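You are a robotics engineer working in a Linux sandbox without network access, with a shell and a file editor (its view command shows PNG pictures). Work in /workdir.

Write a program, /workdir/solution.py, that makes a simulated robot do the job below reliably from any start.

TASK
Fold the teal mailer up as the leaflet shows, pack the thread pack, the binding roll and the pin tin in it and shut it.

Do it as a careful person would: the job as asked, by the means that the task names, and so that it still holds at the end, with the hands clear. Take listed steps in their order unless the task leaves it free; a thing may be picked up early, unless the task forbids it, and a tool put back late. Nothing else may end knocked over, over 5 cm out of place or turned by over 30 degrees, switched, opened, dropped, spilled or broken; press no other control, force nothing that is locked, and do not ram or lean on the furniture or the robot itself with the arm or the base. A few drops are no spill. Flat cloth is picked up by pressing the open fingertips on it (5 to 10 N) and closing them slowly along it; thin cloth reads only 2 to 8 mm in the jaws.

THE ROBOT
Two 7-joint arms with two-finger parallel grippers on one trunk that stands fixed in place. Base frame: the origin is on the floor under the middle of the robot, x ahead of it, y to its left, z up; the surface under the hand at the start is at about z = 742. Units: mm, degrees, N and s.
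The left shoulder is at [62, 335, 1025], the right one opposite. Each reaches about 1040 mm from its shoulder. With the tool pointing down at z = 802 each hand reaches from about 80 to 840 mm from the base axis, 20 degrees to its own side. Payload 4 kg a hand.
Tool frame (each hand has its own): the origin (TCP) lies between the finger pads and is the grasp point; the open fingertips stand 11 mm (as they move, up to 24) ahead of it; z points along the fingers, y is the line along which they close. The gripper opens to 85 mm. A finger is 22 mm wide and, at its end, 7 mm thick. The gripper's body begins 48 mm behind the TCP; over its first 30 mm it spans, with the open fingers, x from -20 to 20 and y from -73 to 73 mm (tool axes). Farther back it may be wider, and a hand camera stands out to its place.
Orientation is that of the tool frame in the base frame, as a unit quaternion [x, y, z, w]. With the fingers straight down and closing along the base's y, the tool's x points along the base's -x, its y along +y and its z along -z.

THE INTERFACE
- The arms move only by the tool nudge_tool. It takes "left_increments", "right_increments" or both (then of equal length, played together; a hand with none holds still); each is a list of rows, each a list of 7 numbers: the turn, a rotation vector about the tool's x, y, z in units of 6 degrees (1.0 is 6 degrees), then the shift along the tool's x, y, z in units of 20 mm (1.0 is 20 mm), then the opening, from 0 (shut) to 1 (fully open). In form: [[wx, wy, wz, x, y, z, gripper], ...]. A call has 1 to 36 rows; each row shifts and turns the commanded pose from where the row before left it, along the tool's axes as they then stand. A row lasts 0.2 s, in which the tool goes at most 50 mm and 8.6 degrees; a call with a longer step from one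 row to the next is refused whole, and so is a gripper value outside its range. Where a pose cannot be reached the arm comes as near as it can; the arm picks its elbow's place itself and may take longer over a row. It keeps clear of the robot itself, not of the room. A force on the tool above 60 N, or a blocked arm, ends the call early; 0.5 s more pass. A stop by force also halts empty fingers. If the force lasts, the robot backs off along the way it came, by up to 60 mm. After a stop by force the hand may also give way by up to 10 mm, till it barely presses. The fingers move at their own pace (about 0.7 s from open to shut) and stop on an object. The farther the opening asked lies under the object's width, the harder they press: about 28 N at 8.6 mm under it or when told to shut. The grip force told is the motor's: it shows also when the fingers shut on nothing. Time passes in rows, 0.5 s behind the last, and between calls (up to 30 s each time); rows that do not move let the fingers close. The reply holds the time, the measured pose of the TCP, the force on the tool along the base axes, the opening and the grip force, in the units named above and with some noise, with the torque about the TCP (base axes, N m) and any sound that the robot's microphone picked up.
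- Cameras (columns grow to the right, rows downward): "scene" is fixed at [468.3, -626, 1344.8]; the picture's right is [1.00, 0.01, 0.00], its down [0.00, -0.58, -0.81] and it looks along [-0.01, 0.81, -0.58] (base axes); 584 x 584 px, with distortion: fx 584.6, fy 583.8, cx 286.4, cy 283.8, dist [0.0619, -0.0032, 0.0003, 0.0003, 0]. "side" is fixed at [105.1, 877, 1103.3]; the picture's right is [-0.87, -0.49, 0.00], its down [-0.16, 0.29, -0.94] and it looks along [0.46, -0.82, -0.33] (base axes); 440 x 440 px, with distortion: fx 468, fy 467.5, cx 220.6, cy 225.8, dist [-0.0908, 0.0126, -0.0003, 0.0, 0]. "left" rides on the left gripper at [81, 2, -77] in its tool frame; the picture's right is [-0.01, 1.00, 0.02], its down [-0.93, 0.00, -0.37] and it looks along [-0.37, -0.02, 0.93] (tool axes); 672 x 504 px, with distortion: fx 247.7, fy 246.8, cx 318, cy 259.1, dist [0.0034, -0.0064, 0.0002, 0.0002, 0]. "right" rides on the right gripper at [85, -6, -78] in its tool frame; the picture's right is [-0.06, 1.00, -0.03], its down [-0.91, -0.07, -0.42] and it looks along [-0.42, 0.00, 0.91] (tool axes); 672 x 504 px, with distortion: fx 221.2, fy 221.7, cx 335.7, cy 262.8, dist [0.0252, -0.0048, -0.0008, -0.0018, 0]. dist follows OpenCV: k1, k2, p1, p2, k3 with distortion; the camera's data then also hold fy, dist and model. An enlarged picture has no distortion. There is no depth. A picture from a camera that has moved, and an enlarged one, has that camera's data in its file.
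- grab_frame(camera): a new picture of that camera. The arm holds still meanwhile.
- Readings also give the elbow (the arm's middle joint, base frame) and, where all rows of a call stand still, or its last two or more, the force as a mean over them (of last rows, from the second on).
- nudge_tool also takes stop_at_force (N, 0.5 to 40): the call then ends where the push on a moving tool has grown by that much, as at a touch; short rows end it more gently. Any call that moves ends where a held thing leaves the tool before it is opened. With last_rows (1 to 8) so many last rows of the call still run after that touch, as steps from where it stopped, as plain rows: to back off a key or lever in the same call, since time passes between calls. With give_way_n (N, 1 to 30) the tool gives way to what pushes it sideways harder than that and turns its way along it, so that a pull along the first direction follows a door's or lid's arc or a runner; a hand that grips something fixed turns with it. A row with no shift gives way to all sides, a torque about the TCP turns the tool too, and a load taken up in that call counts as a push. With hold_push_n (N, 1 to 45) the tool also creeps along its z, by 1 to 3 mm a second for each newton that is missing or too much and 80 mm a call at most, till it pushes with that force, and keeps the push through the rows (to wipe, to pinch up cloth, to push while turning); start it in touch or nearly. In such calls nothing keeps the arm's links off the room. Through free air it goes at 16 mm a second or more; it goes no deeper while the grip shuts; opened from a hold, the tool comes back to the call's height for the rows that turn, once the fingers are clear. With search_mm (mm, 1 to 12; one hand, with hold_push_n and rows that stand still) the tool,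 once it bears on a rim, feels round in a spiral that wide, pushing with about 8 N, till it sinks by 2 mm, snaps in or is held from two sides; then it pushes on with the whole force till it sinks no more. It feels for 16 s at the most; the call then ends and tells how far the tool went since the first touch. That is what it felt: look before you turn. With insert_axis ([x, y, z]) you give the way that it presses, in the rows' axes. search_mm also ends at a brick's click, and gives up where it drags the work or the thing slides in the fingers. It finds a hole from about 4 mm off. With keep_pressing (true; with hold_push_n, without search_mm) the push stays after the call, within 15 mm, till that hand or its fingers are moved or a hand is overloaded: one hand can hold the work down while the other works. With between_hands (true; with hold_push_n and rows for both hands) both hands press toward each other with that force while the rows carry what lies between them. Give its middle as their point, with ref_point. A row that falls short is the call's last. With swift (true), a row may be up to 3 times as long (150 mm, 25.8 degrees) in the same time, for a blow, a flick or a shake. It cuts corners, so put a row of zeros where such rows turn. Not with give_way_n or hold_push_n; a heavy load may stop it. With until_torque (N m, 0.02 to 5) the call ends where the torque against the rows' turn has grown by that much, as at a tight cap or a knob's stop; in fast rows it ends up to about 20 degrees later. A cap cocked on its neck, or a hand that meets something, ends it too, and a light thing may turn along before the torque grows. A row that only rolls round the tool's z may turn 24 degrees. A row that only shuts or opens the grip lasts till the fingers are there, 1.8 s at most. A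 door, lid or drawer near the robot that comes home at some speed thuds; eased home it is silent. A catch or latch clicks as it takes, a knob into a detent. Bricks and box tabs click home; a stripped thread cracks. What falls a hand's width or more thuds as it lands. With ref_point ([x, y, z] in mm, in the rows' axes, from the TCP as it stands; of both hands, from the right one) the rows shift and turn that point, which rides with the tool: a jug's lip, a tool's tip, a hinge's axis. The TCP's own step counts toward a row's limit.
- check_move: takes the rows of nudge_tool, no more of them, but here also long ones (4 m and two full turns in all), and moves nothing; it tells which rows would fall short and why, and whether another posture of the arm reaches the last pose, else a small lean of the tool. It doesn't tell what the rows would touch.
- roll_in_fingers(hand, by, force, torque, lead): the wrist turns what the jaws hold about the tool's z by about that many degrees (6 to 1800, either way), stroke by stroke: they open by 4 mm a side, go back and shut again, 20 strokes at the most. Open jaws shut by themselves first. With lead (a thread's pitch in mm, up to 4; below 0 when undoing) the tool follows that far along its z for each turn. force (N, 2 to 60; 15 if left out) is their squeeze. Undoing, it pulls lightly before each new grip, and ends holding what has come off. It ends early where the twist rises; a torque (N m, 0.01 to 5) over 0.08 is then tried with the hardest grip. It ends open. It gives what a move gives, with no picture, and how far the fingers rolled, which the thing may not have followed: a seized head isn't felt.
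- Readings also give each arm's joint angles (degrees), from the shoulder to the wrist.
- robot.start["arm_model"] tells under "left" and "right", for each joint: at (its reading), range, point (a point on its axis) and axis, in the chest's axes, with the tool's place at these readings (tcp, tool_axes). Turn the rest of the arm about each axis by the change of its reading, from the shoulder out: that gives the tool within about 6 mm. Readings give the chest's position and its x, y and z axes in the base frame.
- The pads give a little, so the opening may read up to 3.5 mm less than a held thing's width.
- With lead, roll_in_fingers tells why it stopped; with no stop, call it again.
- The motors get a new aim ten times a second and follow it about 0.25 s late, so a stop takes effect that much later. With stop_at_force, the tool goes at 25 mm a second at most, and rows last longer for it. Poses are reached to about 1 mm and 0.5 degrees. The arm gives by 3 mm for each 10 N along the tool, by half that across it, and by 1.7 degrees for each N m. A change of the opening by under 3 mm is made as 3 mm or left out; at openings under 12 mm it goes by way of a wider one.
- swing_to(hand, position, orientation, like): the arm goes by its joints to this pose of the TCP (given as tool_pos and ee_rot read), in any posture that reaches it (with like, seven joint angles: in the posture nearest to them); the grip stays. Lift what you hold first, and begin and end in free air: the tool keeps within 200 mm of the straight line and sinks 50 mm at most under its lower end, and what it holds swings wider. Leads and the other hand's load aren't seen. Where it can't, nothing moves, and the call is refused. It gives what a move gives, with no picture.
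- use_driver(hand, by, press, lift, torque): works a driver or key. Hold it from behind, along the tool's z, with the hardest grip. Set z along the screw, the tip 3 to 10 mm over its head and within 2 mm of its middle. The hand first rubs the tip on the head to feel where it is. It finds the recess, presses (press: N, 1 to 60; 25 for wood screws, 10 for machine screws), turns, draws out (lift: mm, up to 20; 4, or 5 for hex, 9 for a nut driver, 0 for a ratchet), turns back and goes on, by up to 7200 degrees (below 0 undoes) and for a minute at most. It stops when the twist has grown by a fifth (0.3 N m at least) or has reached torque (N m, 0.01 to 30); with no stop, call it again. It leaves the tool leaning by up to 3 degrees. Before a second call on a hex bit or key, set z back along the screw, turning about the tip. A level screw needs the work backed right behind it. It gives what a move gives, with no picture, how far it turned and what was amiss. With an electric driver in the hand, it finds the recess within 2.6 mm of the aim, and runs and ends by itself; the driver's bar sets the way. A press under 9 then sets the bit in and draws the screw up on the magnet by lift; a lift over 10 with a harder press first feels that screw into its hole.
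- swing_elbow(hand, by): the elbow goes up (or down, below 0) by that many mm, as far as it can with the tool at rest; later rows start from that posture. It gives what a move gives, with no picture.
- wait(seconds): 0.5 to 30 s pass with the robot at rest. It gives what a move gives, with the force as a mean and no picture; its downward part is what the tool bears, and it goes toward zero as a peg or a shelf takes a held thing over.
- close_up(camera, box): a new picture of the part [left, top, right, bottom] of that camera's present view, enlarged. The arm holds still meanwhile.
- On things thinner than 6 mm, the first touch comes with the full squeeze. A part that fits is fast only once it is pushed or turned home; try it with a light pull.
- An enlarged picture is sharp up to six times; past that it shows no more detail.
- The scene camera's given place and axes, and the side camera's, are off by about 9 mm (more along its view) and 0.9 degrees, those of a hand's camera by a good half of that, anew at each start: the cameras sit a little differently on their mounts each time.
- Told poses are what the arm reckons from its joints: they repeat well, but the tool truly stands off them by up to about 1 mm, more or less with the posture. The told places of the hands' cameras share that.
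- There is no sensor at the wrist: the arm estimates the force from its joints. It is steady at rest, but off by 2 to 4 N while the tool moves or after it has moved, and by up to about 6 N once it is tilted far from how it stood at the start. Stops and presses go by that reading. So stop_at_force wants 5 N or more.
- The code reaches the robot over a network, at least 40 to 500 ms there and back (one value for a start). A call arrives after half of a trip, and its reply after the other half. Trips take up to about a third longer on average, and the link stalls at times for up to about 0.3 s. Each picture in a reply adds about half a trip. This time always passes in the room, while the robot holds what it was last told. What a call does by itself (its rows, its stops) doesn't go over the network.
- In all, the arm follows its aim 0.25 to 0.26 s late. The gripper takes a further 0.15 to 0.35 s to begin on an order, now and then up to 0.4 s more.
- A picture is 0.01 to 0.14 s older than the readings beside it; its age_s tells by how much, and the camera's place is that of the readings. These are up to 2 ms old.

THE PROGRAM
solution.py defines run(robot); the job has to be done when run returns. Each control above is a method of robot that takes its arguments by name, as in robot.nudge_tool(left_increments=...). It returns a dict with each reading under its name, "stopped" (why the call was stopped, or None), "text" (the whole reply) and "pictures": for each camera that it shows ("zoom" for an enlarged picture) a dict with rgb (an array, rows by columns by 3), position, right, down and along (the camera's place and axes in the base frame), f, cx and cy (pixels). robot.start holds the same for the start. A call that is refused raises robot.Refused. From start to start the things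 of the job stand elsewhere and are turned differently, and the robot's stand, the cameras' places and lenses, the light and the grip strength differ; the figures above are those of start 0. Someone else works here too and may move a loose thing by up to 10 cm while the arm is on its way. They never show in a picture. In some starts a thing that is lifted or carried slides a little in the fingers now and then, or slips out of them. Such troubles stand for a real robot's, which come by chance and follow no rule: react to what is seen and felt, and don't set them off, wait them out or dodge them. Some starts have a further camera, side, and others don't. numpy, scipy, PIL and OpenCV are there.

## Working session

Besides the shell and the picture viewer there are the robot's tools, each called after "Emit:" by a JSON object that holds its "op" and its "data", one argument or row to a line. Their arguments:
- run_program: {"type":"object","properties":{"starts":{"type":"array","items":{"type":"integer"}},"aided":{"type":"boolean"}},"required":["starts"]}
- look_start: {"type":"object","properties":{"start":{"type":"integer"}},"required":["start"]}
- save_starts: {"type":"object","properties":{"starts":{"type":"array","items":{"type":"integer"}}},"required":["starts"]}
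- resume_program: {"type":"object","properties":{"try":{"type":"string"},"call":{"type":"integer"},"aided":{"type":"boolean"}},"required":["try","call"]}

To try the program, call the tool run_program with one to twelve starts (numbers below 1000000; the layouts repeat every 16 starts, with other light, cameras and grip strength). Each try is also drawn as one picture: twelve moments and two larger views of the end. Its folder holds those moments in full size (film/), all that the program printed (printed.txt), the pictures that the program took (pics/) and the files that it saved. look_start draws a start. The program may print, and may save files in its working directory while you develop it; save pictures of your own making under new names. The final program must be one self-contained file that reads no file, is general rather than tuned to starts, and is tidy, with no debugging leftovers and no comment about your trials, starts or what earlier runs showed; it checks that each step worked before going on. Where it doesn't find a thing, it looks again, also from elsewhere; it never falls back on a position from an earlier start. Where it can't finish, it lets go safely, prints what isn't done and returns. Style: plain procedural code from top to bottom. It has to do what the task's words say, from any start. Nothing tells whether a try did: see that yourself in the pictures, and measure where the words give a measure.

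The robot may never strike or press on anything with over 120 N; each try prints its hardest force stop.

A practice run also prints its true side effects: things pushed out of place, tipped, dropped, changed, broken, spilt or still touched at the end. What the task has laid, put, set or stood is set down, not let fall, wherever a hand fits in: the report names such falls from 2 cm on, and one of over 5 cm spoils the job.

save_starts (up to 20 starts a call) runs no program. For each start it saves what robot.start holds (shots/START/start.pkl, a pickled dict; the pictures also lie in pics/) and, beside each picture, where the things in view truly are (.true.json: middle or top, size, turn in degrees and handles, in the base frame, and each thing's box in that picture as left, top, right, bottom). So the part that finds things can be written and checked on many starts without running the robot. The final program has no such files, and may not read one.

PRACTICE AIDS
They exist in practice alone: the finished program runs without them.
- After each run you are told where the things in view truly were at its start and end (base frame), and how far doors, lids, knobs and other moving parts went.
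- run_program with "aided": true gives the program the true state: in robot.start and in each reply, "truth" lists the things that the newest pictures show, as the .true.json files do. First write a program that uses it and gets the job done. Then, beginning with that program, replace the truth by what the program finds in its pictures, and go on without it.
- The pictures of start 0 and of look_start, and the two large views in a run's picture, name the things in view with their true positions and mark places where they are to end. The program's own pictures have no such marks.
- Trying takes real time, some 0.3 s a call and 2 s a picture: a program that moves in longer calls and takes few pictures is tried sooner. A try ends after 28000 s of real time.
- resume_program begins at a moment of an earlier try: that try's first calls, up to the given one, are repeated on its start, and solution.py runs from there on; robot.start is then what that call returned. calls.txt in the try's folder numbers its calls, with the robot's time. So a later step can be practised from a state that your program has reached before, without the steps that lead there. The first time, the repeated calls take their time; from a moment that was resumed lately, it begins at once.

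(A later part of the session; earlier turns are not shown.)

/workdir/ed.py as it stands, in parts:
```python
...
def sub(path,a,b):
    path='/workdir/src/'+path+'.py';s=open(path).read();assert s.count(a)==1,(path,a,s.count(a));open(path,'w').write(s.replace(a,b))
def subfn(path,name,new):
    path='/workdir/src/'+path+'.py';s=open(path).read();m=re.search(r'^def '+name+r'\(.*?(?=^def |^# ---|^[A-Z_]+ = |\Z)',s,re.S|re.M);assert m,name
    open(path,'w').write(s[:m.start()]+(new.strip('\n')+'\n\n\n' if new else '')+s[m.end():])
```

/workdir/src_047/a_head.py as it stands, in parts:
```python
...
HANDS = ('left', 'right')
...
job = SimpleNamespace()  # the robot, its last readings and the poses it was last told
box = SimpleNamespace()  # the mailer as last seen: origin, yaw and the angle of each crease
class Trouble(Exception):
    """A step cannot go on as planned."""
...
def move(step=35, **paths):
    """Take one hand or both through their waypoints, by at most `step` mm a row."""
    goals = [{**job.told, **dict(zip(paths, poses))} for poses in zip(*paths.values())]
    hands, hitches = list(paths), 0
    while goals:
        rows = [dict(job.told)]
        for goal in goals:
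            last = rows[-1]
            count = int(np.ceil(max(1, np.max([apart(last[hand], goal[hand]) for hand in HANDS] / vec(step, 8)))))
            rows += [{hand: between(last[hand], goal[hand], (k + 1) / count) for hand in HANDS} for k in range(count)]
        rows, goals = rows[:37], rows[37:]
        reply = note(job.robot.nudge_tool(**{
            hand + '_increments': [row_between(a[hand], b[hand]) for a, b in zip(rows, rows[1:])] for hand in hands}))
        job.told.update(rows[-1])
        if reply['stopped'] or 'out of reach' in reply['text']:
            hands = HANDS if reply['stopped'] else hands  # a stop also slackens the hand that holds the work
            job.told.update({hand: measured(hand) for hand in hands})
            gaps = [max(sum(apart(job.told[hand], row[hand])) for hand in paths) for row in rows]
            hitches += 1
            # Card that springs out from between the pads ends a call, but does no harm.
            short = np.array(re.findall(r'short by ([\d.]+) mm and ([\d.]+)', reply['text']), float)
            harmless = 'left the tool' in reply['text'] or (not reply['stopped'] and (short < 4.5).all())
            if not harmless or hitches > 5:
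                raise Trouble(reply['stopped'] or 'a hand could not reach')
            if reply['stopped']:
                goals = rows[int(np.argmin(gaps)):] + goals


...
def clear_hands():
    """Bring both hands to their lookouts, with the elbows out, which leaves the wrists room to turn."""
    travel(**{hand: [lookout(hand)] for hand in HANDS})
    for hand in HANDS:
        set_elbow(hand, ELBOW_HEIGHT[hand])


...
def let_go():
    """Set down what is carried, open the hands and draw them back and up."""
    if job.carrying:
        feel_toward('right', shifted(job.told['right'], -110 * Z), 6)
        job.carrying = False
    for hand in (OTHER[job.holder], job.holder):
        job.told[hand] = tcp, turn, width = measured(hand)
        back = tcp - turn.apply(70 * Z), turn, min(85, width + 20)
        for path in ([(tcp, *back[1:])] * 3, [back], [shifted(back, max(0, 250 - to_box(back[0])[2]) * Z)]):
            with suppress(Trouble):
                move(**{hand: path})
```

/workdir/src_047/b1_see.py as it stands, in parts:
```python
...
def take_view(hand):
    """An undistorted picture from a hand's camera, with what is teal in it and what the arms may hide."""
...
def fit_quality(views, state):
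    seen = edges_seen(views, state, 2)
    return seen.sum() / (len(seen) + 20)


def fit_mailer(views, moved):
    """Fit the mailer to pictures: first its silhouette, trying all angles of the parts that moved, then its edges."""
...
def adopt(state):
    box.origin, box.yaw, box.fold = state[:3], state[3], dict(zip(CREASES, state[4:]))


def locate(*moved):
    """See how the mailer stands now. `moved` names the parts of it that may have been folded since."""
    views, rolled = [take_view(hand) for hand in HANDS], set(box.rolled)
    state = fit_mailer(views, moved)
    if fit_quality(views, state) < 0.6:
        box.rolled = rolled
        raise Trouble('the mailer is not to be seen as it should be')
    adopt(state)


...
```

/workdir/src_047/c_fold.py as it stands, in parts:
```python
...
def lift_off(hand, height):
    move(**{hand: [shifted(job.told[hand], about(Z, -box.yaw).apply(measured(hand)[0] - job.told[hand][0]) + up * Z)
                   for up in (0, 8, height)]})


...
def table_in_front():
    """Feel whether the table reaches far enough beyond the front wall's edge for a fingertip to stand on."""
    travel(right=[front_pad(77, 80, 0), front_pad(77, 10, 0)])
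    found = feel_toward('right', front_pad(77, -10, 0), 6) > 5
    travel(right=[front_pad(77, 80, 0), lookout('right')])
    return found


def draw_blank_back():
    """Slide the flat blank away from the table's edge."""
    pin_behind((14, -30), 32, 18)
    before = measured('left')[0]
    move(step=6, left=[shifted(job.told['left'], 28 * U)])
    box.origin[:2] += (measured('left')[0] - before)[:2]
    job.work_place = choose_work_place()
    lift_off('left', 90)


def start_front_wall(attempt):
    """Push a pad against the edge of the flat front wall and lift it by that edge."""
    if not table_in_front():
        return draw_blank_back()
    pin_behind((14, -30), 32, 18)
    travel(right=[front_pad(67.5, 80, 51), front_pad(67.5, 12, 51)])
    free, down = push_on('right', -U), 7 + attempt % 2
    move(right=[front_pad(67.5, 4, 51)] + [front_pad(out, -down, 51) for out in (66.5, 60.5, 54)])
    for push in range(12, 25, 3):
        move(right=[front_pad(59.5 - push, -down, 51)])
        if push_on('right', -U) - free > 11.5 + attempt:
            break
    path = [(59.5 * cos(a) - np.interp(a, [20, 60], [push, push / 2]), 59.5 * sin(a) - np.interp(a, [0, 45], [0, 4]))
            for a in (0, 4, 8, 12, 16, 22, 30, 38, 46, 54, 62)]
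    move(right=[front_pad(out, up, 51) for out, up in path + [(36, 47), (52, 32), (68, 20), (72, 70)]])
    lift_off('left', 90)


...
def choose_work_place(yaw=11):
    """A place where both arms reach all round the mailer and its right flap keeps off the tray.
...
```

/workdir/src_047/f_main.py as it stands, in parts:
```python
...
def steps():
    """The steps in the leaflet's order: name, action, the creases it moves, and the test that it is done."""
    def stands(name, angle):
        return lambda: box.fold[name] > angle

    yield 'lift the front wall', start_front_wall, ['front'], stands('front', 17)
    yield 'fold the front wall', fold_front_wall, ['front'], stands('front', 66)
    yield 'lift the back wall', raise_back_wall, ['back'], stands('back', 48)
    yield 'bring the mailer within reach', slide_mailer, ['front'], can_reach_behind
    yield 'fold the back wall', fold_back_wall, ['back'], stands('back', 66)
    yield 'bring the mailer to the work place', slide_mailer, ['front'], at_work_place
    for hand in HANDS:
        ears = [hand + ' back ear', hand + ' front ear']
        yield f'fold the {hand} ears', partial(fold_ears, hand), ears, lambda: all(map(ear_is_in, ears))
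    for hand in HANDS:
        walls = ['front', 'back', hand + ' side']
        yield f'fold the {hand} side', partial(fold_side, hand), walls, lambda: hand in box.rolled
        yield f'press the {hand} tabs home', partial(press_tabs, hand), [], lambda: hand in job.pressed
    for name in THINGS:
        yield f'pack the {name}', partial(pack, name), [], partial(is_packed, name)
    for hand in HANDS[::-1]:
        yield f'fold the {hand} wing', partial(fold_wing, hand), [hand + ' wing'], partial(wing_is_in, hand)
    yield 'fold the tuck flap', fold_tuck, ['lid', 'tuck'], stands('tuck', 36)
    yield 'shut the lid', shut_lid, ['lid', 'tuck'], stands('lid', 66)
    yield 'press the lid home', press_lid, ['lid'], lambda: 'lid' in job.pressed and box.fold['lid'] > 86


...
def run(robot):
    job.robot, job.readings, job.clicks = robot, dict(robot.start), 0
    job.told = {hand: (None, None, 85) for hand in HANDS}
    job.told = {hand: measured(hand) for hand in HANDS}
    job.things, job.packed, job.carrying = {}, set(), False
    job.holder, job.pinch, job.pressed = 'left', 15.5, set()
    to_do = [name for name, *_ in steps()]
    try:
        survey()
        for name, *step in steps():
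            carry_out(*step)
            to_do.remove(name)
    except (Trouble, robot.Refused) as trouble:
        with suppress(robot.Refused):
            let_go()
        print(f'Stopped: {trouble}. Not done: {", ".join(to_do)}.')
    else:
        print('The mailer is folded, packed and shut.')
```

```bash
cd /workdir && cat src/d_pack.py src/e_lid.py; cat dev_truth.py; cat sm lg ed.py
```

```text
# ---------------------------------------------------------------- packing

def over_table(x, y, height, spin=170):
    return vec(x, y, box.origin[2] + height), attitude('right', 0, 0, spin), 85


def beside_box(spin, width, height=95):
    """The waypoint by which the right hand passes the open lid."""
    return tips_at((-15, -245, height), attitude('right', 0, 0, spin), width)


def search_table(names):
    """Look over the table, from one place after another, till all these things are seen."""
    missing = set(names)
    for x, y in ((470, -170), (400, -300), (580, -150), (400, -40)):
        travel(right=[over_table(x, y, 250, 160)])
        view = take_view('right')
        missing -= {name for name in missing if find_thing(name, [view], near=vec(520, -100), radius=330)}
        if not missing:
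            return
    raise Trouble('not to be seen: ' + ', '.join(sorted(missing)))


def look_into_box():
    """Note which things lie in the box, and where."""
    views = []
    for v in (30, -30):
        travel(right=[tips_at((0, v, 115), attitude('right', -6, 0, 180), 85)])
        views.append(take_view('right'))
    job.packed = {name for name in THINGS if find_thing(name, views, near=to_base(15 * Z), radius=95)}


def grasp(name, width, above=0):
    """The waypoint with a thing between the pads across its width, and the hand's spin there."""
    thing = job.things[name]
    away = bearing(thing.middle - SHOULDER['right'])
    facing = away + (100 if thing.radius > thing.size[1] else 15 + (thing.yaw - away - 15) % 180)
    point = to_box(thing.middle) + thing.size[2] / 2 * Z
    point[2] -= np.clip(point[2] - 14, 9, 14)
    upright = about(Z, facing - box.yaw) * attitude('right', THINGS[name].lean, 0, 0)
    turns = [about(about(Z, away - box.yaw).apply(V), -lean) * upright for lean in range(0, 25, 3)]
    turn = easiest('right', turns, lambda t: [tips_at(point + 60 * Z, t)])
    return tips_at(point + above * Z, turn, width), facing - box.yaw, point[2]


def holds_thing():
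    return job.readings['right_finger_force'] > 5 and job.readings['right_width'] > 12


def pick_up(name, attempt):
    """Measure a thing from close by, look once more that it is still there, and take it."""
    for _ in range(TRIES):
        seen = job.things[name].middle
        hover = grasp(name, 85, 75)[0]
        aside = hover[0] + hover[1].apply((-35, 0, -25)), hover[1], 85
        views = []
        for waypoint in (aside, hover):
            travel(right=[waypoint])
            views.append(take_view('right'))
        if not find_thing(name, views, near=seen, radius=160):
            raise Trouble(f'the {name} is no longer where it was')
        width = job.things[name].size[1]
        opening = min(85, width + (9, 13, 6, 20, 28)[attempt] + 4 * max(0, job.things[name].misfit - 1))
        travel(right=[grasp(name, opening, 35)[0]])
        if still_there(name, take_view('right')):
            break
    if feel_toward('right', grasp(name, opening)[0], 9) > 5:
        raise Trouble(f'a finger met something beside the {name}')
    for squeeze in (5, 8.5, 12):
        move(right=[grasp(name, width - squeeze)[0]] * 3)
        if job.readings['right_finger_force'] > 12:
            job.carrying = True
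            return
    raise Trouble(f'the {name} is not in the jaws')


def berth(name):
    """Where a thing goes: the pack along the left wall, the tin along the right wall, the roll between them."""
    side = THINGS[name].side
    if side:
        return vec(4, side * (74 - job.things[name].size[1] / 2))
    edges = [to_box(job.things[other].middle)[1] - THINGS[other].side * job.things[other].size[1] / 2
             for other in THINGS if other != name]
    return vec(-8, np.mean(edges))


def is_packed(name):
    if name not in job.packed:
        return False
    thing = job.things[name]
    corners = to_box(thing_corners(thing))
    return (abs(to_box(thing.middle)[1] - berth(name)[1]) < job.leeway and corners[:, 2].max() < 56
            and corners[:, 0].min() > -45 - job.leeway)


def pack(name, attempt):
    """Carry a thing from where it lies to its place in the box and set it down."""
    job.leeway = 6 + 8 * attempt
    if name in job.packed:
        travel(right=[beside_box(180, 85)])
    else:
        search_table([name])
    pick_up(name, attempt)
    side, width = THINGS[name].side, job.told['right'][2]
    _, first_spin, height = grasp(name, width)
    spin = 180 if side else 90
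    turn = attitude('right', -THINGS[name].lean, 10 * side, spin)  # tilted so that the knuckles clear the wall
    height += abs(side) * job.things[name].size[1] / 2 * sin(10) - 1.5
    way = [shifted(job.told['right'], 20 * Z), grasp(name, width, 70)[0]]
    if name not in job.packed:
        way += [beside_box((first_spin + spin) / 2, width), beside_box(spin, width)]
    travel(right=way + [tips_at((*berth(name), height + 75), turn, width)])
    job.carrying = holds_thing()
    if job.carrying:
        feel_toward('right', tips_at((*berth(name), height), turn, width), 8)
        set_jaws('right', job.readings['right_width'] + 7)
        job.carrying = False
        tcp, turn, width = job.told['right']
        move(right=[(tcp - turn.apply(up * Z), turn, width) for up in (15, 80)])
    look_into_box()
    travel(right=[beside_box(180, 85, 130)])


# ---------------------------------------------------------------- wings, tuck flap and lid

def on_lid(lid, along, v, lift=0):
    """The point of the lid that lies `along` from its hinge and `lift` off its outer face."""
    hinge = vec(59 + 59 * cos(box.fold['back']), v, HALF + 59 * sin(box.fold['back']))
    return hinge + along * vec(-sin(lid), 0, cos(lid)) + lift * vec(cos(lid), 0, sin(lid))


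def on_tuck(lid, tuck, depth, v, lift=0):
    """The point of the tuck flap that lies `depth` from its crease and `lift` off its outer face."""
    return on_lid(lid, 114.5, v) + about(-V, lid + tuck).apply((lift, 0, depth))


def tuck_grip(hand, lid, tuck, width=0, off=0):
    """The waypoint with a corner of the tuck flap between the pads, or drawn back from it by `off`."""
    rise, depth = (55, 22) if hand == 'left' else (14, 38)
    along, outward = vec(-sin(lid + tuck), 0, cos(lid + tuck)), SIDE[hand] * V
    back = cos(rise) * outward + sin(rise) * along
    return tips_at(on_tuck(lid, tuck, depth, SIDE[hand] * 55) + off * back, pointing(-back, along), width)


def lid_angles():
    """How far the lid leans forward from upright, and how far the tuck flap is folded."""
    return box.fold['lid'] + box.fold['back'] - 90, box.fold['tuck']


def grip_tuck(hand):
    lid, tuck = lid_angles()
    travel(**{hand: [tuck_grip(hand, lid, tuck, 50, 110), tuck_grip(hand, lid, tuck, 50, 60)]})
    pinch_board(hand, tuck_grip(hand, lid, tuck), 50, 'tuck flap')


def release_tuck(hand):
    set_jaws(hand, 34)
    tcp, turn, width = job.told[hand]
    clear = tcp - turn.apply(55 * Z), turn, width
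    move(**{hand: [clear, shifted(clear, (0, SIDE[hand] * 15, 20))]})


def wing_is_in(hand):
    return box.fold[hand + ' wing'] > 87


def fold_wing(hand, attempt):
    """Sweep a wing round with one finger and pinch it against the lid, while the other hand holds the tuck flap."""
    def jaw(out, forward, width=32, along=60):
        lid = lid_angles()[0]
        return tips_at(on_lid(lid, along, SIDE[hand] * (94 + out), -forward),
                       about(-V, lid) * attitude(hand, 0, 50, 90), width, pad=-U)

    grip_tuck(OTHER[hand])
    locate('lid', 'tuck')
    job.pinch -= np.clip(0.6 * (90 - box.fold[hand + ' wing']), 1, 4) if box.fold[hand + ' wing'] > 70 else 0
    travel(**{hand: [jaw(85, -25, along=100), jaw(85, -25)]})
    move(**{hand: [jaw(*at) for at in ((36, -25), (36, -10), (35, 3), (28, 15), (16, 23), (0, 27), (-20, 27), (-32, 27))]})
    move(**{hand: [jaw(-36, 20, 24)] + [jaw(-36, job.pinch - HALF, job.pinch)] * 3})
    set_jaws(hand, 32)
    move(**{hand: [jaw(-30, 27), jaw(30, 27), jaw(70, 27, along=80)]})
    release_tuck(OTHER[hand])


def backing(z, off=0):
    """The open left fingers against the outside of the back wall."""
    return tips_at((67.5 + HALF + off, 10, z), about(U, -20) * attitude('left', 30, 0, 0), 85)


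def way_behind():
    return [tips_at((130, 190, 150), attitude('left', 15, 25, 45), 85), backing(120, 50), backing(36, 12)]


def back_the_box():
    travel(left=way_behind())
    move(left=[backing(36)])
    job.holder = 'left'
    locate()


def fold_tuck(attempt):
    """Roll the tuck flap over and bend the lid part of the way down. The flap keeps enough spring to hold the lid shut."""
    back_the_box()
    set_elbow('right', ELBOW_HEIGHT['right'] + 90)  # it sinks as the flap is rolled
    grip_tuck('right')
    poses = [(0, tuck) for tuck in np.linspace(box.fold['tuck'], 98 + 3 * attempt, 11)]
    poses += [(5, 85), (15, 72), (25, 62), (35, 52), (45, 45), (55, 38), (45, 42), (35, 46), (25, 50)]
    move(right=[tuck_grip('right', *pose) for pose in poses])
    release_tuck('right')
    move(left=way_behind()[::-1])


def spanning(front, lid, out):
    """The waypoint with the lowest corner of the front finger at a point, and the rear finger on the lid."""
    span = on_lid(lid, 64, front[1], HALF + 0.5) - front
    turn = about(V, min(26, -bearing(span[::2]))) * attitude('right', 0, out, 90)
    return tips_at(front + turn.apply(11 * U), turn, min(85, np.linalg.norm(span)), pad=-U)


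def shut_lid(attempt):
    """Steer the tuck flap in behind the front wall with one finger while the other finger brings the lid down."""
    if box.fold['lid'] > 38:
        fold_tuck(attempt)
        clear_hands()
        locate('lid', 'tuck')
    back_the_box()
    lid, tuck = lid_angles()
    # The lid sinks as far as the push on the flap takes it anyway, so that the fingertip does not slip.
    poses = [(min(56, lid + 1.8 * (a - tuck)), a, 42) for a in tuck + np.linspace(0, 1, 10) ** 1.5 * (113 - tuck)]
    poses += [(62, 116, 40), (68, 112, 38)]
    out = easiest('right', range(30, 55, 4), lambda o: [spanning(on_tuck(lid, tuck, 42, -20, 25), lid, o)])
    path = [spanning(on_tuck(*pose, -20, HALF), pose[0], out) for pose in poses]
    travel(right=[shifted(path[0], (0, -150, 40)), shifted(path[0], (5, 0, 25))])
    move(step=12, right=path)
    move(step=6, right=[spanning(vec(-63, -20, 65), a, out) for a in (70, 73, 77, 81, 85, 88)])
    lift_off('right', 110)
    move(left=way_behind()[::-1])


def press_lid(attempt):
    """Press on the lid's front edge till it bears on the walls."""
    if press_on('right', (-42, 0), attitude('right', 0, 16, 90), 7) < 65:
        job.pressed.add('lid')


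# ---- dev: logging, recording, truth instead of vision
import builtins,pickle,sys,traceback
np.set_printoptions(precision=1,suppress=True,linewidth=200)
LONG={'front':'front wall','back':'back wall','lid':'lid','tuck':'tuck flap'}
for _h in HANDS:LONG.update({_h+' front ear':_h+' front ear',_h+' back ear':_h+' back ear',_h+' outer':_h+' outer wall',_h+' top':_h+' wall top',_h+' inner':_h+' inner wall',_h+' wing':_h+' lid wing'})
SHORT={k:(k[0].upper() if k in('front','back') else k if ' ' not in k else ''.join(w[0] for w in k.split())) for k in LONG}
D=SimpleNamespace(T={},age={},shown={},stage='',n=0,rec=False,verbose=True,hands=HANDS,views=[],watch=0,calls=0)
LOCAL=lambda:type(job.robot).__name__=='Sim'
def log(*a):
    if not D.verbose:return
    if LOCAL():return builtins.print(*a)
    with open('log.txt','a') as f: builtins.print(*a,file=f)
def print(*a):
    log('>>',*a)
    if not LOCAL():builtins.print(*a)
_note=note
def note(r):
    D.calls+=1
    for h in HANDS:
        q=r.get(h+'_joint angles')
        if q is not None and not LOCAL():
            with open('joints.txt','a') as f:builtins.print(D.calls,D.stage.replace(' ','_') or '-',h,*q,file=f)
            if max(abs(q[0]),abs(q[2]),abs(q[4]),abs(q[6]))>172 or abs(q[1])>105 or not 8<q[3]<142 or abs(q[5])>114:log('   LIMIT',h,np.round(q))
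    for t in r.get('truth',[]):D.T[t['name']]=t;D.age[t['name']]=0
    for t in r.get('truth',[]):
        if t['name'].endswith(' ear') and 'axis' in t and 'teal mailer' in D.T:
            a=about(Z,-D.T['teal mailer']['yaw']-90).apply(t['axis']);k='front' if 'front' in t['name'] else 'back';n=f'teal mailer {k} wall'
            if abs(a[2])>0.2 and D.age.get(n,1):
                a*=np.sign(a[2]);D.T[n]={'now':np.degrees(np.arctan2(a[2],a[0]*(1 if k=='back' else -1)))};D.age[n]=0.5
    extra=[l for l in r['text'].split('\n') if l and not l.startswith(('clock','left_','right_','chest','stops so far','left joints','right joints','picture','Picture'))]
    if extra and not r.get('pictures'): log('   !',[e.replace('hand out of reach, approached as far as the arm can','OOR')[:130] for e in extra])
    return _note(r)
def true_state():
    t=D.T['teal mailer'];a=[(bearing(q['axis'])-t['yaw']+45)%90-45 for n,q in D.T.items() if 'axis' in q and D.age[n]==0 and abs(q['axis'][2])<0.02 and 'wall' in n]
    return vec(*t['centre'][:2],t['foot_top_z'][0]),t['yaw']+90+(np.mean(a) if a else 0),{k:D.T.get('teal mailer '+n,{}).get('now',0) for k,n in LONG.items()}
def rep(tag=''):
    now={}
    if 'teal mailer' in D.T:o,yaw,f=true_state();now={SHORT[k]:v for k,v in f.items()};now.update(x=o[0],y=o[1],yaw=yaw,tilt=D.T['teal mailer'].get('tilt',0))
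    ch={k:v for k,v in now.items() if abs(v-D.shown.get(k,0))>1.9};D.shown.update(ch);i=lambda v:','.join(f'{x:.0f}' for x in v+0.01);R=job.readings
    s=[f"{h[0]}[{i(to_box(measured(h)[0]+measured(h)[1].apply(Z*tips_ahead(R[h+'_width']))))}] f[{i(about(Z,-box.yaw).apply(R[h+'_contact_force']))}] w{R[h+'_width']:.0f}" for h in D.hands if ch or np.linalg.norm(R[h+'_contact_force'])>8]
    if s:log(tag,f"t{R['clock']:.0f}",*s[:1 if len(s)==1 else 0],'|',*[f'{k}={v:.0f}' for k,v in ch.items()])
_move=move
def move(step=35,**paths):
    for k in D.age:D.age[k]+=1
    f=sys._getframe(1);D.hands=list(paths)
    try:_move(step=step,**paths)
    finally:
        if f.f_code.co_name!='travel' and D.watch and not LOCAL():note(job.robot.wait(seconds=0.5))
        rep(f.f_code.co_name[:12])
_carry_out=carry_out
def carry_out(action,moved,is_done):
    def act(attempt):
        D.stage=getattr(action,'func',action).__name__+''.join(' '+a for a in getattr(action,'args',()))
        log('==',D.stage,attempt,'call',D.calls)
        if hasattr(job.robot,'stage'):job.robot.stage=D.stage
        action(attempt)
    _carry_out(act,moved,is_done)
def raw_view(hand):
    if LOCAL() or not D.rec:return None
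    p=dict(note(job.robot.grab_frame(camera=hand))['pictures'][hand]);p['png']=cv2.imencode('.png',p.pop('rgb'))[1]
    return dict(hand=hand,pic=p,st={k:v for k,v in job.readings.items() if k not in('pictures','truth','arm_model')})
def record(fn,args,views):
    if LOCAL():return
    note(job.robot.wait(seconds=0.5))
    if D.rec:D.n+=1;pickle.dump(dict(fn=fn,args=args,stage=D.stage,views=views,T=D.T,age=D.age,state=true_state(),prior=(box.origin,box.yaw,box.fold)),open(f'rec{D.n:02d}.pkl','wb'))
def true_locate(*moved,fn='locate',views=None):
    record(fn,moved,views or [raw_view(h) for h in HANDS]);box.origin,box.yaw,box.fold=true_state();box.rolled={h for h in HANDS if box.fold[h+' outer']>82 and box.fold[h+' top']+box.fold[h+' inner']>160};rep(fn)
def true_thing(name,views,near=None,radius=1e9):
    if views is not D.views:record('thing',(name,near,radius),views);D.views=views
    t=D.T.get(name)
    if not t or near is not None and np.linalg.norm((t['centre']-near)[:2])>radius:return False
    job.things[name]=SimpleNamespace(middle=vec(*t['centre']),yaw=t['yaw'],size=vec(*t['size']));log('thing',name,to_box(vec(*t['centre'])),round(t['yaw']-box.yaw)%180,t['size'],t.get('tilt'),'age',D.age[name]);return True
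def true_still(name,view):
    record('still',(name,),[view]);return np.linalg.norm(D.T[name]['centre']-job.things[name].middle)<4
def use_truth():
    globals().update(locate=true_locate,take_view=raw_view,find_blank=partial(true_locate,fn='find_blank'),calibrate=lambda v:true_locate(fn='calibrate',views=v),find_thing=true_thing,still_there=true_still)
def use_vision(aided=True):
    G=globals();tv,lo,ft,stl,ca,fq=take_view,locate,find_thing,still_there,calibrate,fit_quality;D.last=[]
    def tv2(hand):
        v=tv(hand);p=dict(job.readings['pictures'][hand]);p['png']=cv2.imencode('.png',p.pop('rgb'))[1]
        v.raw=dict(hand=hand,pic=p,st={k:x for k,x in job.readings.items() if k not in('pictures','truth','arm_model')});D.last=D.last[-1:]+[v];return v
    def rec(fn,args,views):
        if aided:record(fn,args,[v.raw for v in views])
        else:D.n+=1;pickle.dump(dict(fn=fn,args=args,stage=D.stage,views=[v.raw for v in views],trim=job.trim,rolled=box.rolled,prior=(box.origin,box.yaw,box.fold)),open(f'urec{D.n:02d}.pkl','wb'))
    def fq2(*a):D.q=fq(*a);return D.q
    def show(p):
        s=box_state();N=STATE[:4]+[SHORT[k] for k in CREASES];t=s
        if aided:o,y,f=true_state();t=np.r_[o,y,[f[k] if D.age.get('teal mailer '+LONG[k],9)<1 else box.fold[k] for k in CREASES]]
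        log(f'  see{D.n} q{D.q:.2f}',*[f'{n}={a:.0f}'+(f'({a-c:+.0f})' if abs(a-c)>tol else '') for n,a,b,c,tol in zip(N,s,p,t,[1.9]*4+[2.9]*4+[6]*12) if abs(a-b)>2.5 or abs(a-c)>tol*1.5])
    def lo2(*m):
        p=box_state()
        for k in D.age:D.age[k]+=1
        try:lo(*m)
        finally:rec('locate',m,D.last);show(p)
    def ca2(views):
        ok=ca(views);rec('calibrate' if len(views)>2 else 'find_blank',(),views)
        if len(views)>2:show(box_state()*0)
        return ok
    def ft2(name,views,near,radius):
        ok=ft(name,views,near,radius)
        if views[0] is not D.views:rec('thing',(name,near,radius),views);D.views=views[0]
        if ok and len(views)>1:t=job.things[name];log(f'  thing{D.n}',name,to_box(t.middle).round(),t.size.round(),f'm{t.misfit:.1f}',t.middle-D.T[name]['centre'] if name in D.T else '')
        elif not ok and radius>100:log(f'  thing{D.n}',name,'NOT FOUND')
        return ok
    def stl2(name,view):
        ok=stl(name,view);rec('still',(name,),[view])
        if not ok:log('  NOT still there')
        return ok
    G.update(take_view=tv2,locate=lo2,find_thing=ft2,still_there=stl2,calibrate=ca2,fit_quality=fq2);D.rec=True
def dev_init(robot):
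    job.robot=robot;job.readings={};job.clicks=0;job.pressed=set();job.pinch=15.5;job.holder='left';job.lid_pressed=False;job.packed=set();job.things={};job.carrying=False;job.trim={h:np.zeros(6) for h in HANDS}
    v=D.verbose;D.verbose=0;note(robot.start);note(robot.wait(seconds=0.5));D.verbose=v
    job.told={h:(0,0,round(job.readings[h+'_width'])) for h in HANDS};job.told={h:measured(h) for h in HANDS}
    if LOCAL():job.told={h:(v[0],v[1],v[2]*85) for h,v in robot.cmd.items()}
    box.origin,box.yaw,box.fold=true_state();box.rolled={h for h in HANDS if box.fold[h+' outer']>82 and box.fold[h+' top']+box.fold[h+' inner']>160};job.work_place=(*box.origin[:2],box.yaw)
def do(first,last=None):
    S=[n for n,*_ in steps()];a=[i for i,n in enumerate(S) if first in n][0];b=[i for i,n in enumerate(S) if (last or first) in n][0]
    for i,(n,*s) in enumerate(steps()):
        if a<=i<=b:carry_out(*s)
_run=run
#!/bin/bash
# sm NNN: retries, troubles and vision errors
for r in runs/$1_*; do echo "# ${r#runs/}: $(grep -E '^== .* [1-9] call' $r/log.txt | sed 's/== //;s/ call /@/' | tr '\n' ';')"; awk '/^==/{s=$2" "$3} /^>> (Try|Stop)|NOT|Traceback|Error|LIMIT|OOR|q0\.[0-6]/{print "   " s ": " $0}' $r/log.txt | cut -c1-${W:-130} | awk '{k=$1$2$3$4$5; if(k!=p)print; p=k}'; done
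#!/bin/bash
for d in /workdir/runs/$1; do echo "# $(basename $d)"; find $d -name log.txt | xargs cat | cut -c1-${W:-200} | grep -E "${2:-.}"; done
import re
def sub(path,a,b):
    path='/workdir/src/'+path+'.py';s=open(path).read();assert s.count(a)==1,(path,a,s.count(a));open(path,'w').write(s.replace(a,b))
def subfn(path,name,new):
    path='/workdir/src/'+path+'.py';s=open(path).read();m=re.search(r'^def '+name+r'\(.*?(?=^def |^# ---|^[A-Z_]+ = |\Z)',s,re.S|re.M);assert m,name
    open(path,'w').write(s[:m.start()]+(new.strip('\n')+'\n\n\n' if new else '')+s[m.end():])
```

```bash
cd /workdir && python3 - <<'EOF'
from ed import *
sub('f_main',"box.fold['lid'] > 86","box.fold['lid'] > 77")
sub('f_main',"'left', 15.5, set()","'left', 12, set()")
sub('e_lid',"box.fold[hand + ' wing'] > 87","box.fold[hand + ' wing'] > 86.5")
sub('a_head',"(short < 4.5).all()","(short < 6).all()")
subfn('b1_see','locate','''
def locate(*moved, least_quality=0.5):
    """See how the mailer stands now. `moved` names the parts of it that may have been folded since."""
    views, rolled = [take_view(hand) for hand in HANDS], set(box.rolled)
    state = fit_mailer(views, moved)
    if fit_quality(views, state) < least_quality:
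        box.rolled = rolled
        raise Trouble('the mailer is not to be seen as it should be')
    adopt(state)
''')
sub('b1_see',"""        with suppress(Trouble):
            locate(*moved)
""","""        with suppress(Trouble):
            locate(*moved, least_quality=0.6)
""")
sub('b1_see',"""    locate(*moved)
    clear_hands()


def find_blank""","""    locate(*moved, least_quality=0.6)
    clear_hands()


def find_blank""")
sub('c_fold',"""    job.work_place = choose_work_place()
    lift_off('left', 90)
""","""    lift_off('left', 90)
    clear_hands()
    locate()
    job.work_place = choose_work_place()
""")
sub('c_fold',"""    if not table_in_front():
        return draw_blank_back()
""","""    for _ in range(4):
        if table_in_front():
            break
        draw_blank_back()
    else:
        raise Trouble('there is no table to be felt in front of the blank')
""")
EOF
sed -i 's/def lo2(\*m):/def lo2(*m,**kw):/; s/try:lo(\*m)/try:lo(*m,**kw)/; s/job.pinch=15.5/job.pinch=12/' dev_truth.py
./mk "use_vision(False);_run(robot)" && echo ok
```

```text
ok
```

Emit:
{"op": "run_program", "data": {
  "starts": [160,161,164,166,167,168,169,170,173,175]
}}

```text
start 160: the program ran to its end; ended at 629 s after 378 calls; force stops 0; side effects: none; picture: runs/048_start160/film.png
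truly, at the start (base frame, mm): teal mailer middle [373.0, 242.0, 744.0], turned -93.0 degrees; thread pack middle [588.0, -123.0, 760.0], turned -33.0 degrees; teal mailer inside top [377.0, 242.0, 745.0], turned -93.0 degrees; binding roll middle [605.0, -203.0, 760.0], turned 21.0 degrees; pin tin middle [566.0, -18.0, 757.0], turned -5.0 degrees; teal mailer back wall middle [462.0, 237.0, 744.0], turned to -0.0 degrees (shut 90.0, open 0.0); teal mailer lid middle [548.0, 232.0, 744.0], turned to -0.0 degrees (shut 90.0, open 0.0); order tray middle [596.0, -107.0, 748.0], turned -162.0 degrees; teal mailer left back ear middle [468.0, 358.0, 744.0], turned to 0.0 degrees (shut 90.0, open 0.0); teal mailer left lid wing middle [556.0, 340.0, 744.0], turned to 0.0 degrees (shut 90.0, open 0.0); teal mailer right back ear middle [453.0, 116.0, 744.0], turned to 0.0 degrees (shut 90.0, open 0.0); teal mailer right lid wing middle [543.0, 123.0, 744.0], turned to 0.0 degrees (shut 90.0, open 0.0); teal mailer tuck flap middle [632.0, 227.0, 744.0], turned to -0.0 degrees (shut 90.0, open 0.0); teal mailer left outer wall middle [381.0, 370.0, 744.0], turned to -0.0 degrees (shut 90.0, open 0.0); teal mailer right outer wall middle [366.0, 114.0, 744.0], turned to -0.0 degrees (shut 90.0, open 0.0); teal mailer left wall top middle [383.0, 403.0, 744.0], turned to 0.0 degrees (shut 90.0, open 0.0)
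truly, at the end (base frame, mm): teal mailer middle [408.0, 277.0, 744.0], turned -79.0 degrees; thread pack middle [402.0, 331.0, 759.0], turned 12.0 degrees; teal mailer inside top [412.0, 277.0, 745.0], turned -79.0 degrees; binding roll middle [400.0, 274.0, 759.0], turned 8.0 degrees; pin tin middle [422.0, 223.0, 756.0], turned 11.0 degrees; teal mailer left wall top middle [389.0, 370.0, 803.0], turned to 82.8 degrees (shut 90.0, open 0.0); teal mailer right wall top middle [426.0, 183.0, 803.0], turned to 83.8 degrees (shut 90.0, open 0.0); teal mailer right front ear middle [394.0, 177.0, 772.0], turned to 89.5 degrees (shut 90.0, open 0.0); teal mailer left outer wall middle [388.0, 373.0, 773.0], turned to 89.6 degrees (shut 90.0, open 0.0); teal mailer left back ear middle [421.0, 376.0, 771.0], turned to 89.5 degrees (shut 90.0, open 0.0); teal mailer right outer wall middle [427.0, 180.0, 773.0], turned to 89.6 degrees (shut 90.0, open 0.0); teal mailer left inner wall middle [390.0, 366.0, 775.0], turned to 96.5 degrees (shut 90.0, open 0.0); teal mailer left lid wing middle [391.0, 362.0, 779.0], turned to 90.6 degrees (shut 90.0, open 0.0); teal mailer right lid wing middle [425.0, 191.0, 779.0], turned to 89.0 degrees (shut 90.0, open 0.0); teal mailer right inner wall middle [425.0, 187.0, 774.0], turned to 95.5 degrees (shut 90.0, open 0.0); teal mailer left front ear middle [356.0, 363.0, 772.0], turned to 89.5 degrees (shut 90.0, open 0.0)
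truly, parts that move: teal mailer back wall turns from 90 (shut) to 0 (open) degrees: -0 at the start, -0 to 141.7 on the way, 91.1 at the end; teal mailer lid turns from 90 (shut) to 0 (open) degrees: -0 at the start, -1.6 to 91.2 on the way, 91.2 at the end; teal mailer left back ear turns from 90 (shut) to 0 (open) degrees: 0 at the start, -6.7 to 167.4 on the way, 89.5 at the end; teal mailer left lid wing turns from 90 (shut) to 0 (open) degrees: 0 at the start, 0 to 168.1 on the way, 90.6 at the end; teal mailer right back ear turns from 90 (shut) to 0 (open) degrees: 0 at the start, -6.7 to 168 on the way, 89.5 at the end; teal mailer right lid wing turns from 90 (shut) to 0 (open) degrees: 0 at the start, -0.2 to 165.3 on the way, 89 at the end; teal mailer tuck flap turns from 90 (shut) to 0 (open) degrees: -0 at the start, -0.3 to 110.8 on the way, 88.3 at the end; teal mailer left outer wall turns from 90 (shut) to 0 (open) degrees: -0 at the start, -0 to 90.4 on the way, 89.6 at the end
The mailer is folded, packed and shut.

start 161: the program ran to its end; ended at 724 s after 442 calls; force stops 0; side effects: none; picture: runs/048_start161/film.png
truly, at the start (base frame, mm): teal mailer middle [460.0, 225.0, 751.0], turned -78.0 degrees; thread pack middle [643.0, -171.0, 768.0], turned -175.0 degrees; teal mailer inside top [464.0, 225.0, 753.0], turned -78.0 degrees; binding roll middle [655.0, -231.0, 768.0], turned 104.0 degrees; pin tin middle [641.0, -81.0, 763.0], turned -148.0 degrees; teal mailer back wall middle [547.0, 242.0, 751.0], turned to -0.0 degrees (shut 90.0, open 0.0); teal mailer left outer wall middle [434.0, 350.0, 751.0], turned to -0.0 degrees (shut 90.0, open 0.0); teal mailer left back ear middle [521.0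, 361.0, 751.0], turned to 0.0 degrees (shut 90.0, open 0.0); teal mailer front wall middle [373.0, 207.0, 751.0], turned to -0.0 degrees (shut 90.0, open 0.0); teal mailer left wall top middle [428.0, 382.0, 751.0], turned to 0.0 degrees (shut 90.0, open 0.0); teal mailer left front ear middle [350.0, 326.0, 751.0], turned to -0.0 degrees (shut 90.0, open 0.0); teal mailer lid middle [632.0, 260.0, 751.0], turned to -0.0 degrees (shut 90.0, open 0.0); teal mailer right outer wall middle [485.0, 99.0, 751.0], turned to -0.0 degrees (shut 90.0, open 0.0); teal mailer right back ear middle [570.0, 123.0, 751.0], turned to 0.0 degrees (shut 90.0, open 0.0); teal mailer left inner wall middle [421.0, 414.0, 751.0], turned to 0.0 degrees (shut 90.0, open 0.0); teal mailer left lid wing middle [611.0, 366.0, 751.0], turned to 0.0 degrees (shut 90.0, open 0.0)
truly, at the end (base frame, mm): teal mailer middle [446.0, 224.0, 751.0], turned -78.0 degrees; thread pack middle [440.0, 277.0, 767.0], turned -168.0 degrees; teal mailer inside top [450.0, 225.0, 753.0], turned -78.0 degrees; binding roll middle [440.0, 225.0, 767.0], turned 93.0 degrees; pin tin middle [460.0, 173.0, 763.0], turned -168.0 degrees; teal mailer left wall top middle [427.0, 317.0, 811.0], turned to 86.1 degrees (shut 90.0, open 0.0); teal mailer right wall top middle [466.0, 131.0, 811.0], turned to 81.9 degrees (shut 90.0, open 0.0); teal mailer right front ear middle [433.0, 124.0, 780.0], turned to 89.5 degrees (shut 90.0, open 0.0); teal mailer left outer wall middle [426.0, 320.0, 781.0], turned to 89.5 degrees (shut 90.0, open 0.0); teal mailer left back ear middle [459.0, 324.0, 779.0], turned to 89.5 degrees (shut 90.0, open 0.0); teal mailer right outer wall middle [466.0, 127.0, 781.0], turned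 to 89.6 degrees (shut 90.0, open 0.0); teal mailer left lid wing middle [429.0, 309.0, 786.0], turned to 90.0 degrees (shut 90.0, open 0.0); teal mailer left inner wall middle [428.0, 313.0, 782.0], turned to 93.1 degrees (shut 90.0, open 0.0); teal mailer right inner wall middle [465.0, 134.0, 782.0], turned to 97.3 degrees (shut 90.0, open 0.0); teal mailer right lid wing middle [464.0, 139.0, 786.0], turned to 91.8 degrees (shut 90.0, open 0.0); teal mailer left front ear middle [395.0, 310.0, 780.0], turned to 89.5 degrees (shut 90.0, open 0.0)
truly, parts that move: teal mailer back wall turns from 90 (shut) to 0 (open) degrees: -0 at the start, -0 to 141.1 on the way, 90.8 at the end; teal mailer left outer wall turns from 90 (shut) to 0 (open) degrees: -0 at the start, -0 to 90.7 on the way, 89.5 at the end; teal mailer left back ear turns from 90 (shut) to 0 (open) degrees: 0 at the start, -6.2 to 168 on the way, 89.5 at the end; teal mailer front wall turns from 90 (shut) to 0 (open) degrees: -0 at the start, -0 to 141.2 on the way, 89.2 at the end; teal mailer left wall top turns from 90 (shut) to 0 (open) degrees: 0 at the start, 0 to 97.9 on the way, 86.1 at the end; teal mailer left front ear turns from 90 (shut) to 0 (open) degrees: -0 at the start, -1.4 to 168.1 on the way, 89.5 at the end; teal mailer lid turns from 90 (shut) to 0 (open) degrees: -0 at the start, -2.2 to 91.5 on the way, 91.5 at the end; teal mailer right outer wall turns from 90 (shut) to 0 (open) degrees: -0 at the start, -0 to 90.4 on the way, 89.6 at the end
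Trying again: a finger met something beside the thread pack
The mailer is folded, packed and shut.

start 164: the program ran to its end; ended at 653 s after 391 calls; force stops 0; side effects: none; picture: runs/048_start164/film.png
truly, at the start (base frame, mm): teal mailer middle [395.0, 230.0, 749.0], turned -90.0 degrees; thread pack middle [518.0, -163.0, 765.0], turned 132.0 degrees; teal mailer inside top [399.0, 230.0, 751.0], turned -90.0 degrees; binding roll middle [540.0, -265.0, 766.0], turned 70.0 degrees; pin tin middle [510.0, -61.0, 761.0], turned -174.0 degrees; order tray middle [530.0, -163.0, 754.0], turned -166.0 degrees; teal mailer back wall middle [483.0, 231.0, 749.0], turned to -0.0 degrees (shut 90.0, open 0.0); teal mailer lid middle [570.0, 232.0, 749.0], turned to -0.0 degrees (shut 90.0, open 0.0); teal mailer left back ear middle [481.0, 352.0, 749.0], turned to 0.0 degrees (shut 90.0, open 0.0); teal mailer left lid wing middle [570.0, 340.0, 749.0], turned to 0.0 degrees (shut 90.0, open 0.0); teal mailer left outer wall middle [394.0, 358.0, 749.0], turned to -0.0 degrees (shut 90.0, open 0.0); teal mailer right back ear middle [483.0, 110.0, 749.0], turned to 0.0 degrees (shut 90.0, open 0.0); teal mailer right inner wall middle [396.0, 37.0, 749.0], turned to 0.0 degrees (shut 90.0, open 0.0); teal mailer right lid wing middle [572.0, 123.0, 749.0], turned to 0.0 degrees (shut 90.0, open 0.0); teal mailer left wall top middle [394.0, 391.0, 749.0], turned to 0.0 degrees (shut 90.0, open 0.0); teal mailer right outer wall middle [395.0, 102.0, 749.0], turned to -0.0 degrees (shut 90.0, open 0.0)
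truly, at the end (base frame, mm): teal mailer middle [441.0, 280.0, 749.0], turned -77.0 degrees; thread pack middle [434.0, 336.0, 764.0], turned -167.0 degrees; teal mailer inside top [445.0, 281.0, 751.0], turned -77.0 degrees; binding roll middle [433.0, 280.0, 765.0], turned 65.0 degrees; pin tin middle [456.0, 229.0, 760.0], turned -167.0 degrees; teal mailer left wall top middle [419.0, 372.0, 808.0], turned to 86.0 degrees (shut 90.0, open 0.0); teal mailer right wall top middle [462.0, 187.0, 809.0], turned to 82.9 degrees (shut 90.0, open 0.0); teal mailer right front ear middle [430.0, 180.0, 778.0], turned to 89.5 degrees (shut 90.0, open 0.0); teal mailer left outer wall middle [418.0, 376.0, 779.0], turned to 89.5 degrees (shut 90.0, open 0.0); teal mailer left back ear middle [451.0, 380.0, 777.0], turned to 89.5 degrees (shut 90.0, open 0.0); teal mailer right outer wall middle [463.0, 184.0, 779.0], turned to 89.6 degrees (shut 90.0, open 0.0); teal mailer left lid wing middle [421.0, 365.0, 784.0], turned to 89.0 degrees (shut 90.0, open 0.0); teal mailer left inner wall middle [420.0, 369.0, 780.0], turned to 93.3 degrees (shut 90.0, open 0.0); teal mailer right lid wing middle [461.0, 195.0, 784.0], turned to 89.0 degrees (shut 90.0, open 0.0); teal mailer right inner wall middle [461.0, 191.0, 780.0], turned to 96.3 degrees (shut 90.0, open 0.0); teal mailer left front ear middle [387.0, 365.0, 778.0], turned to 89.5 degrees (shut 90.0, open 0.0)
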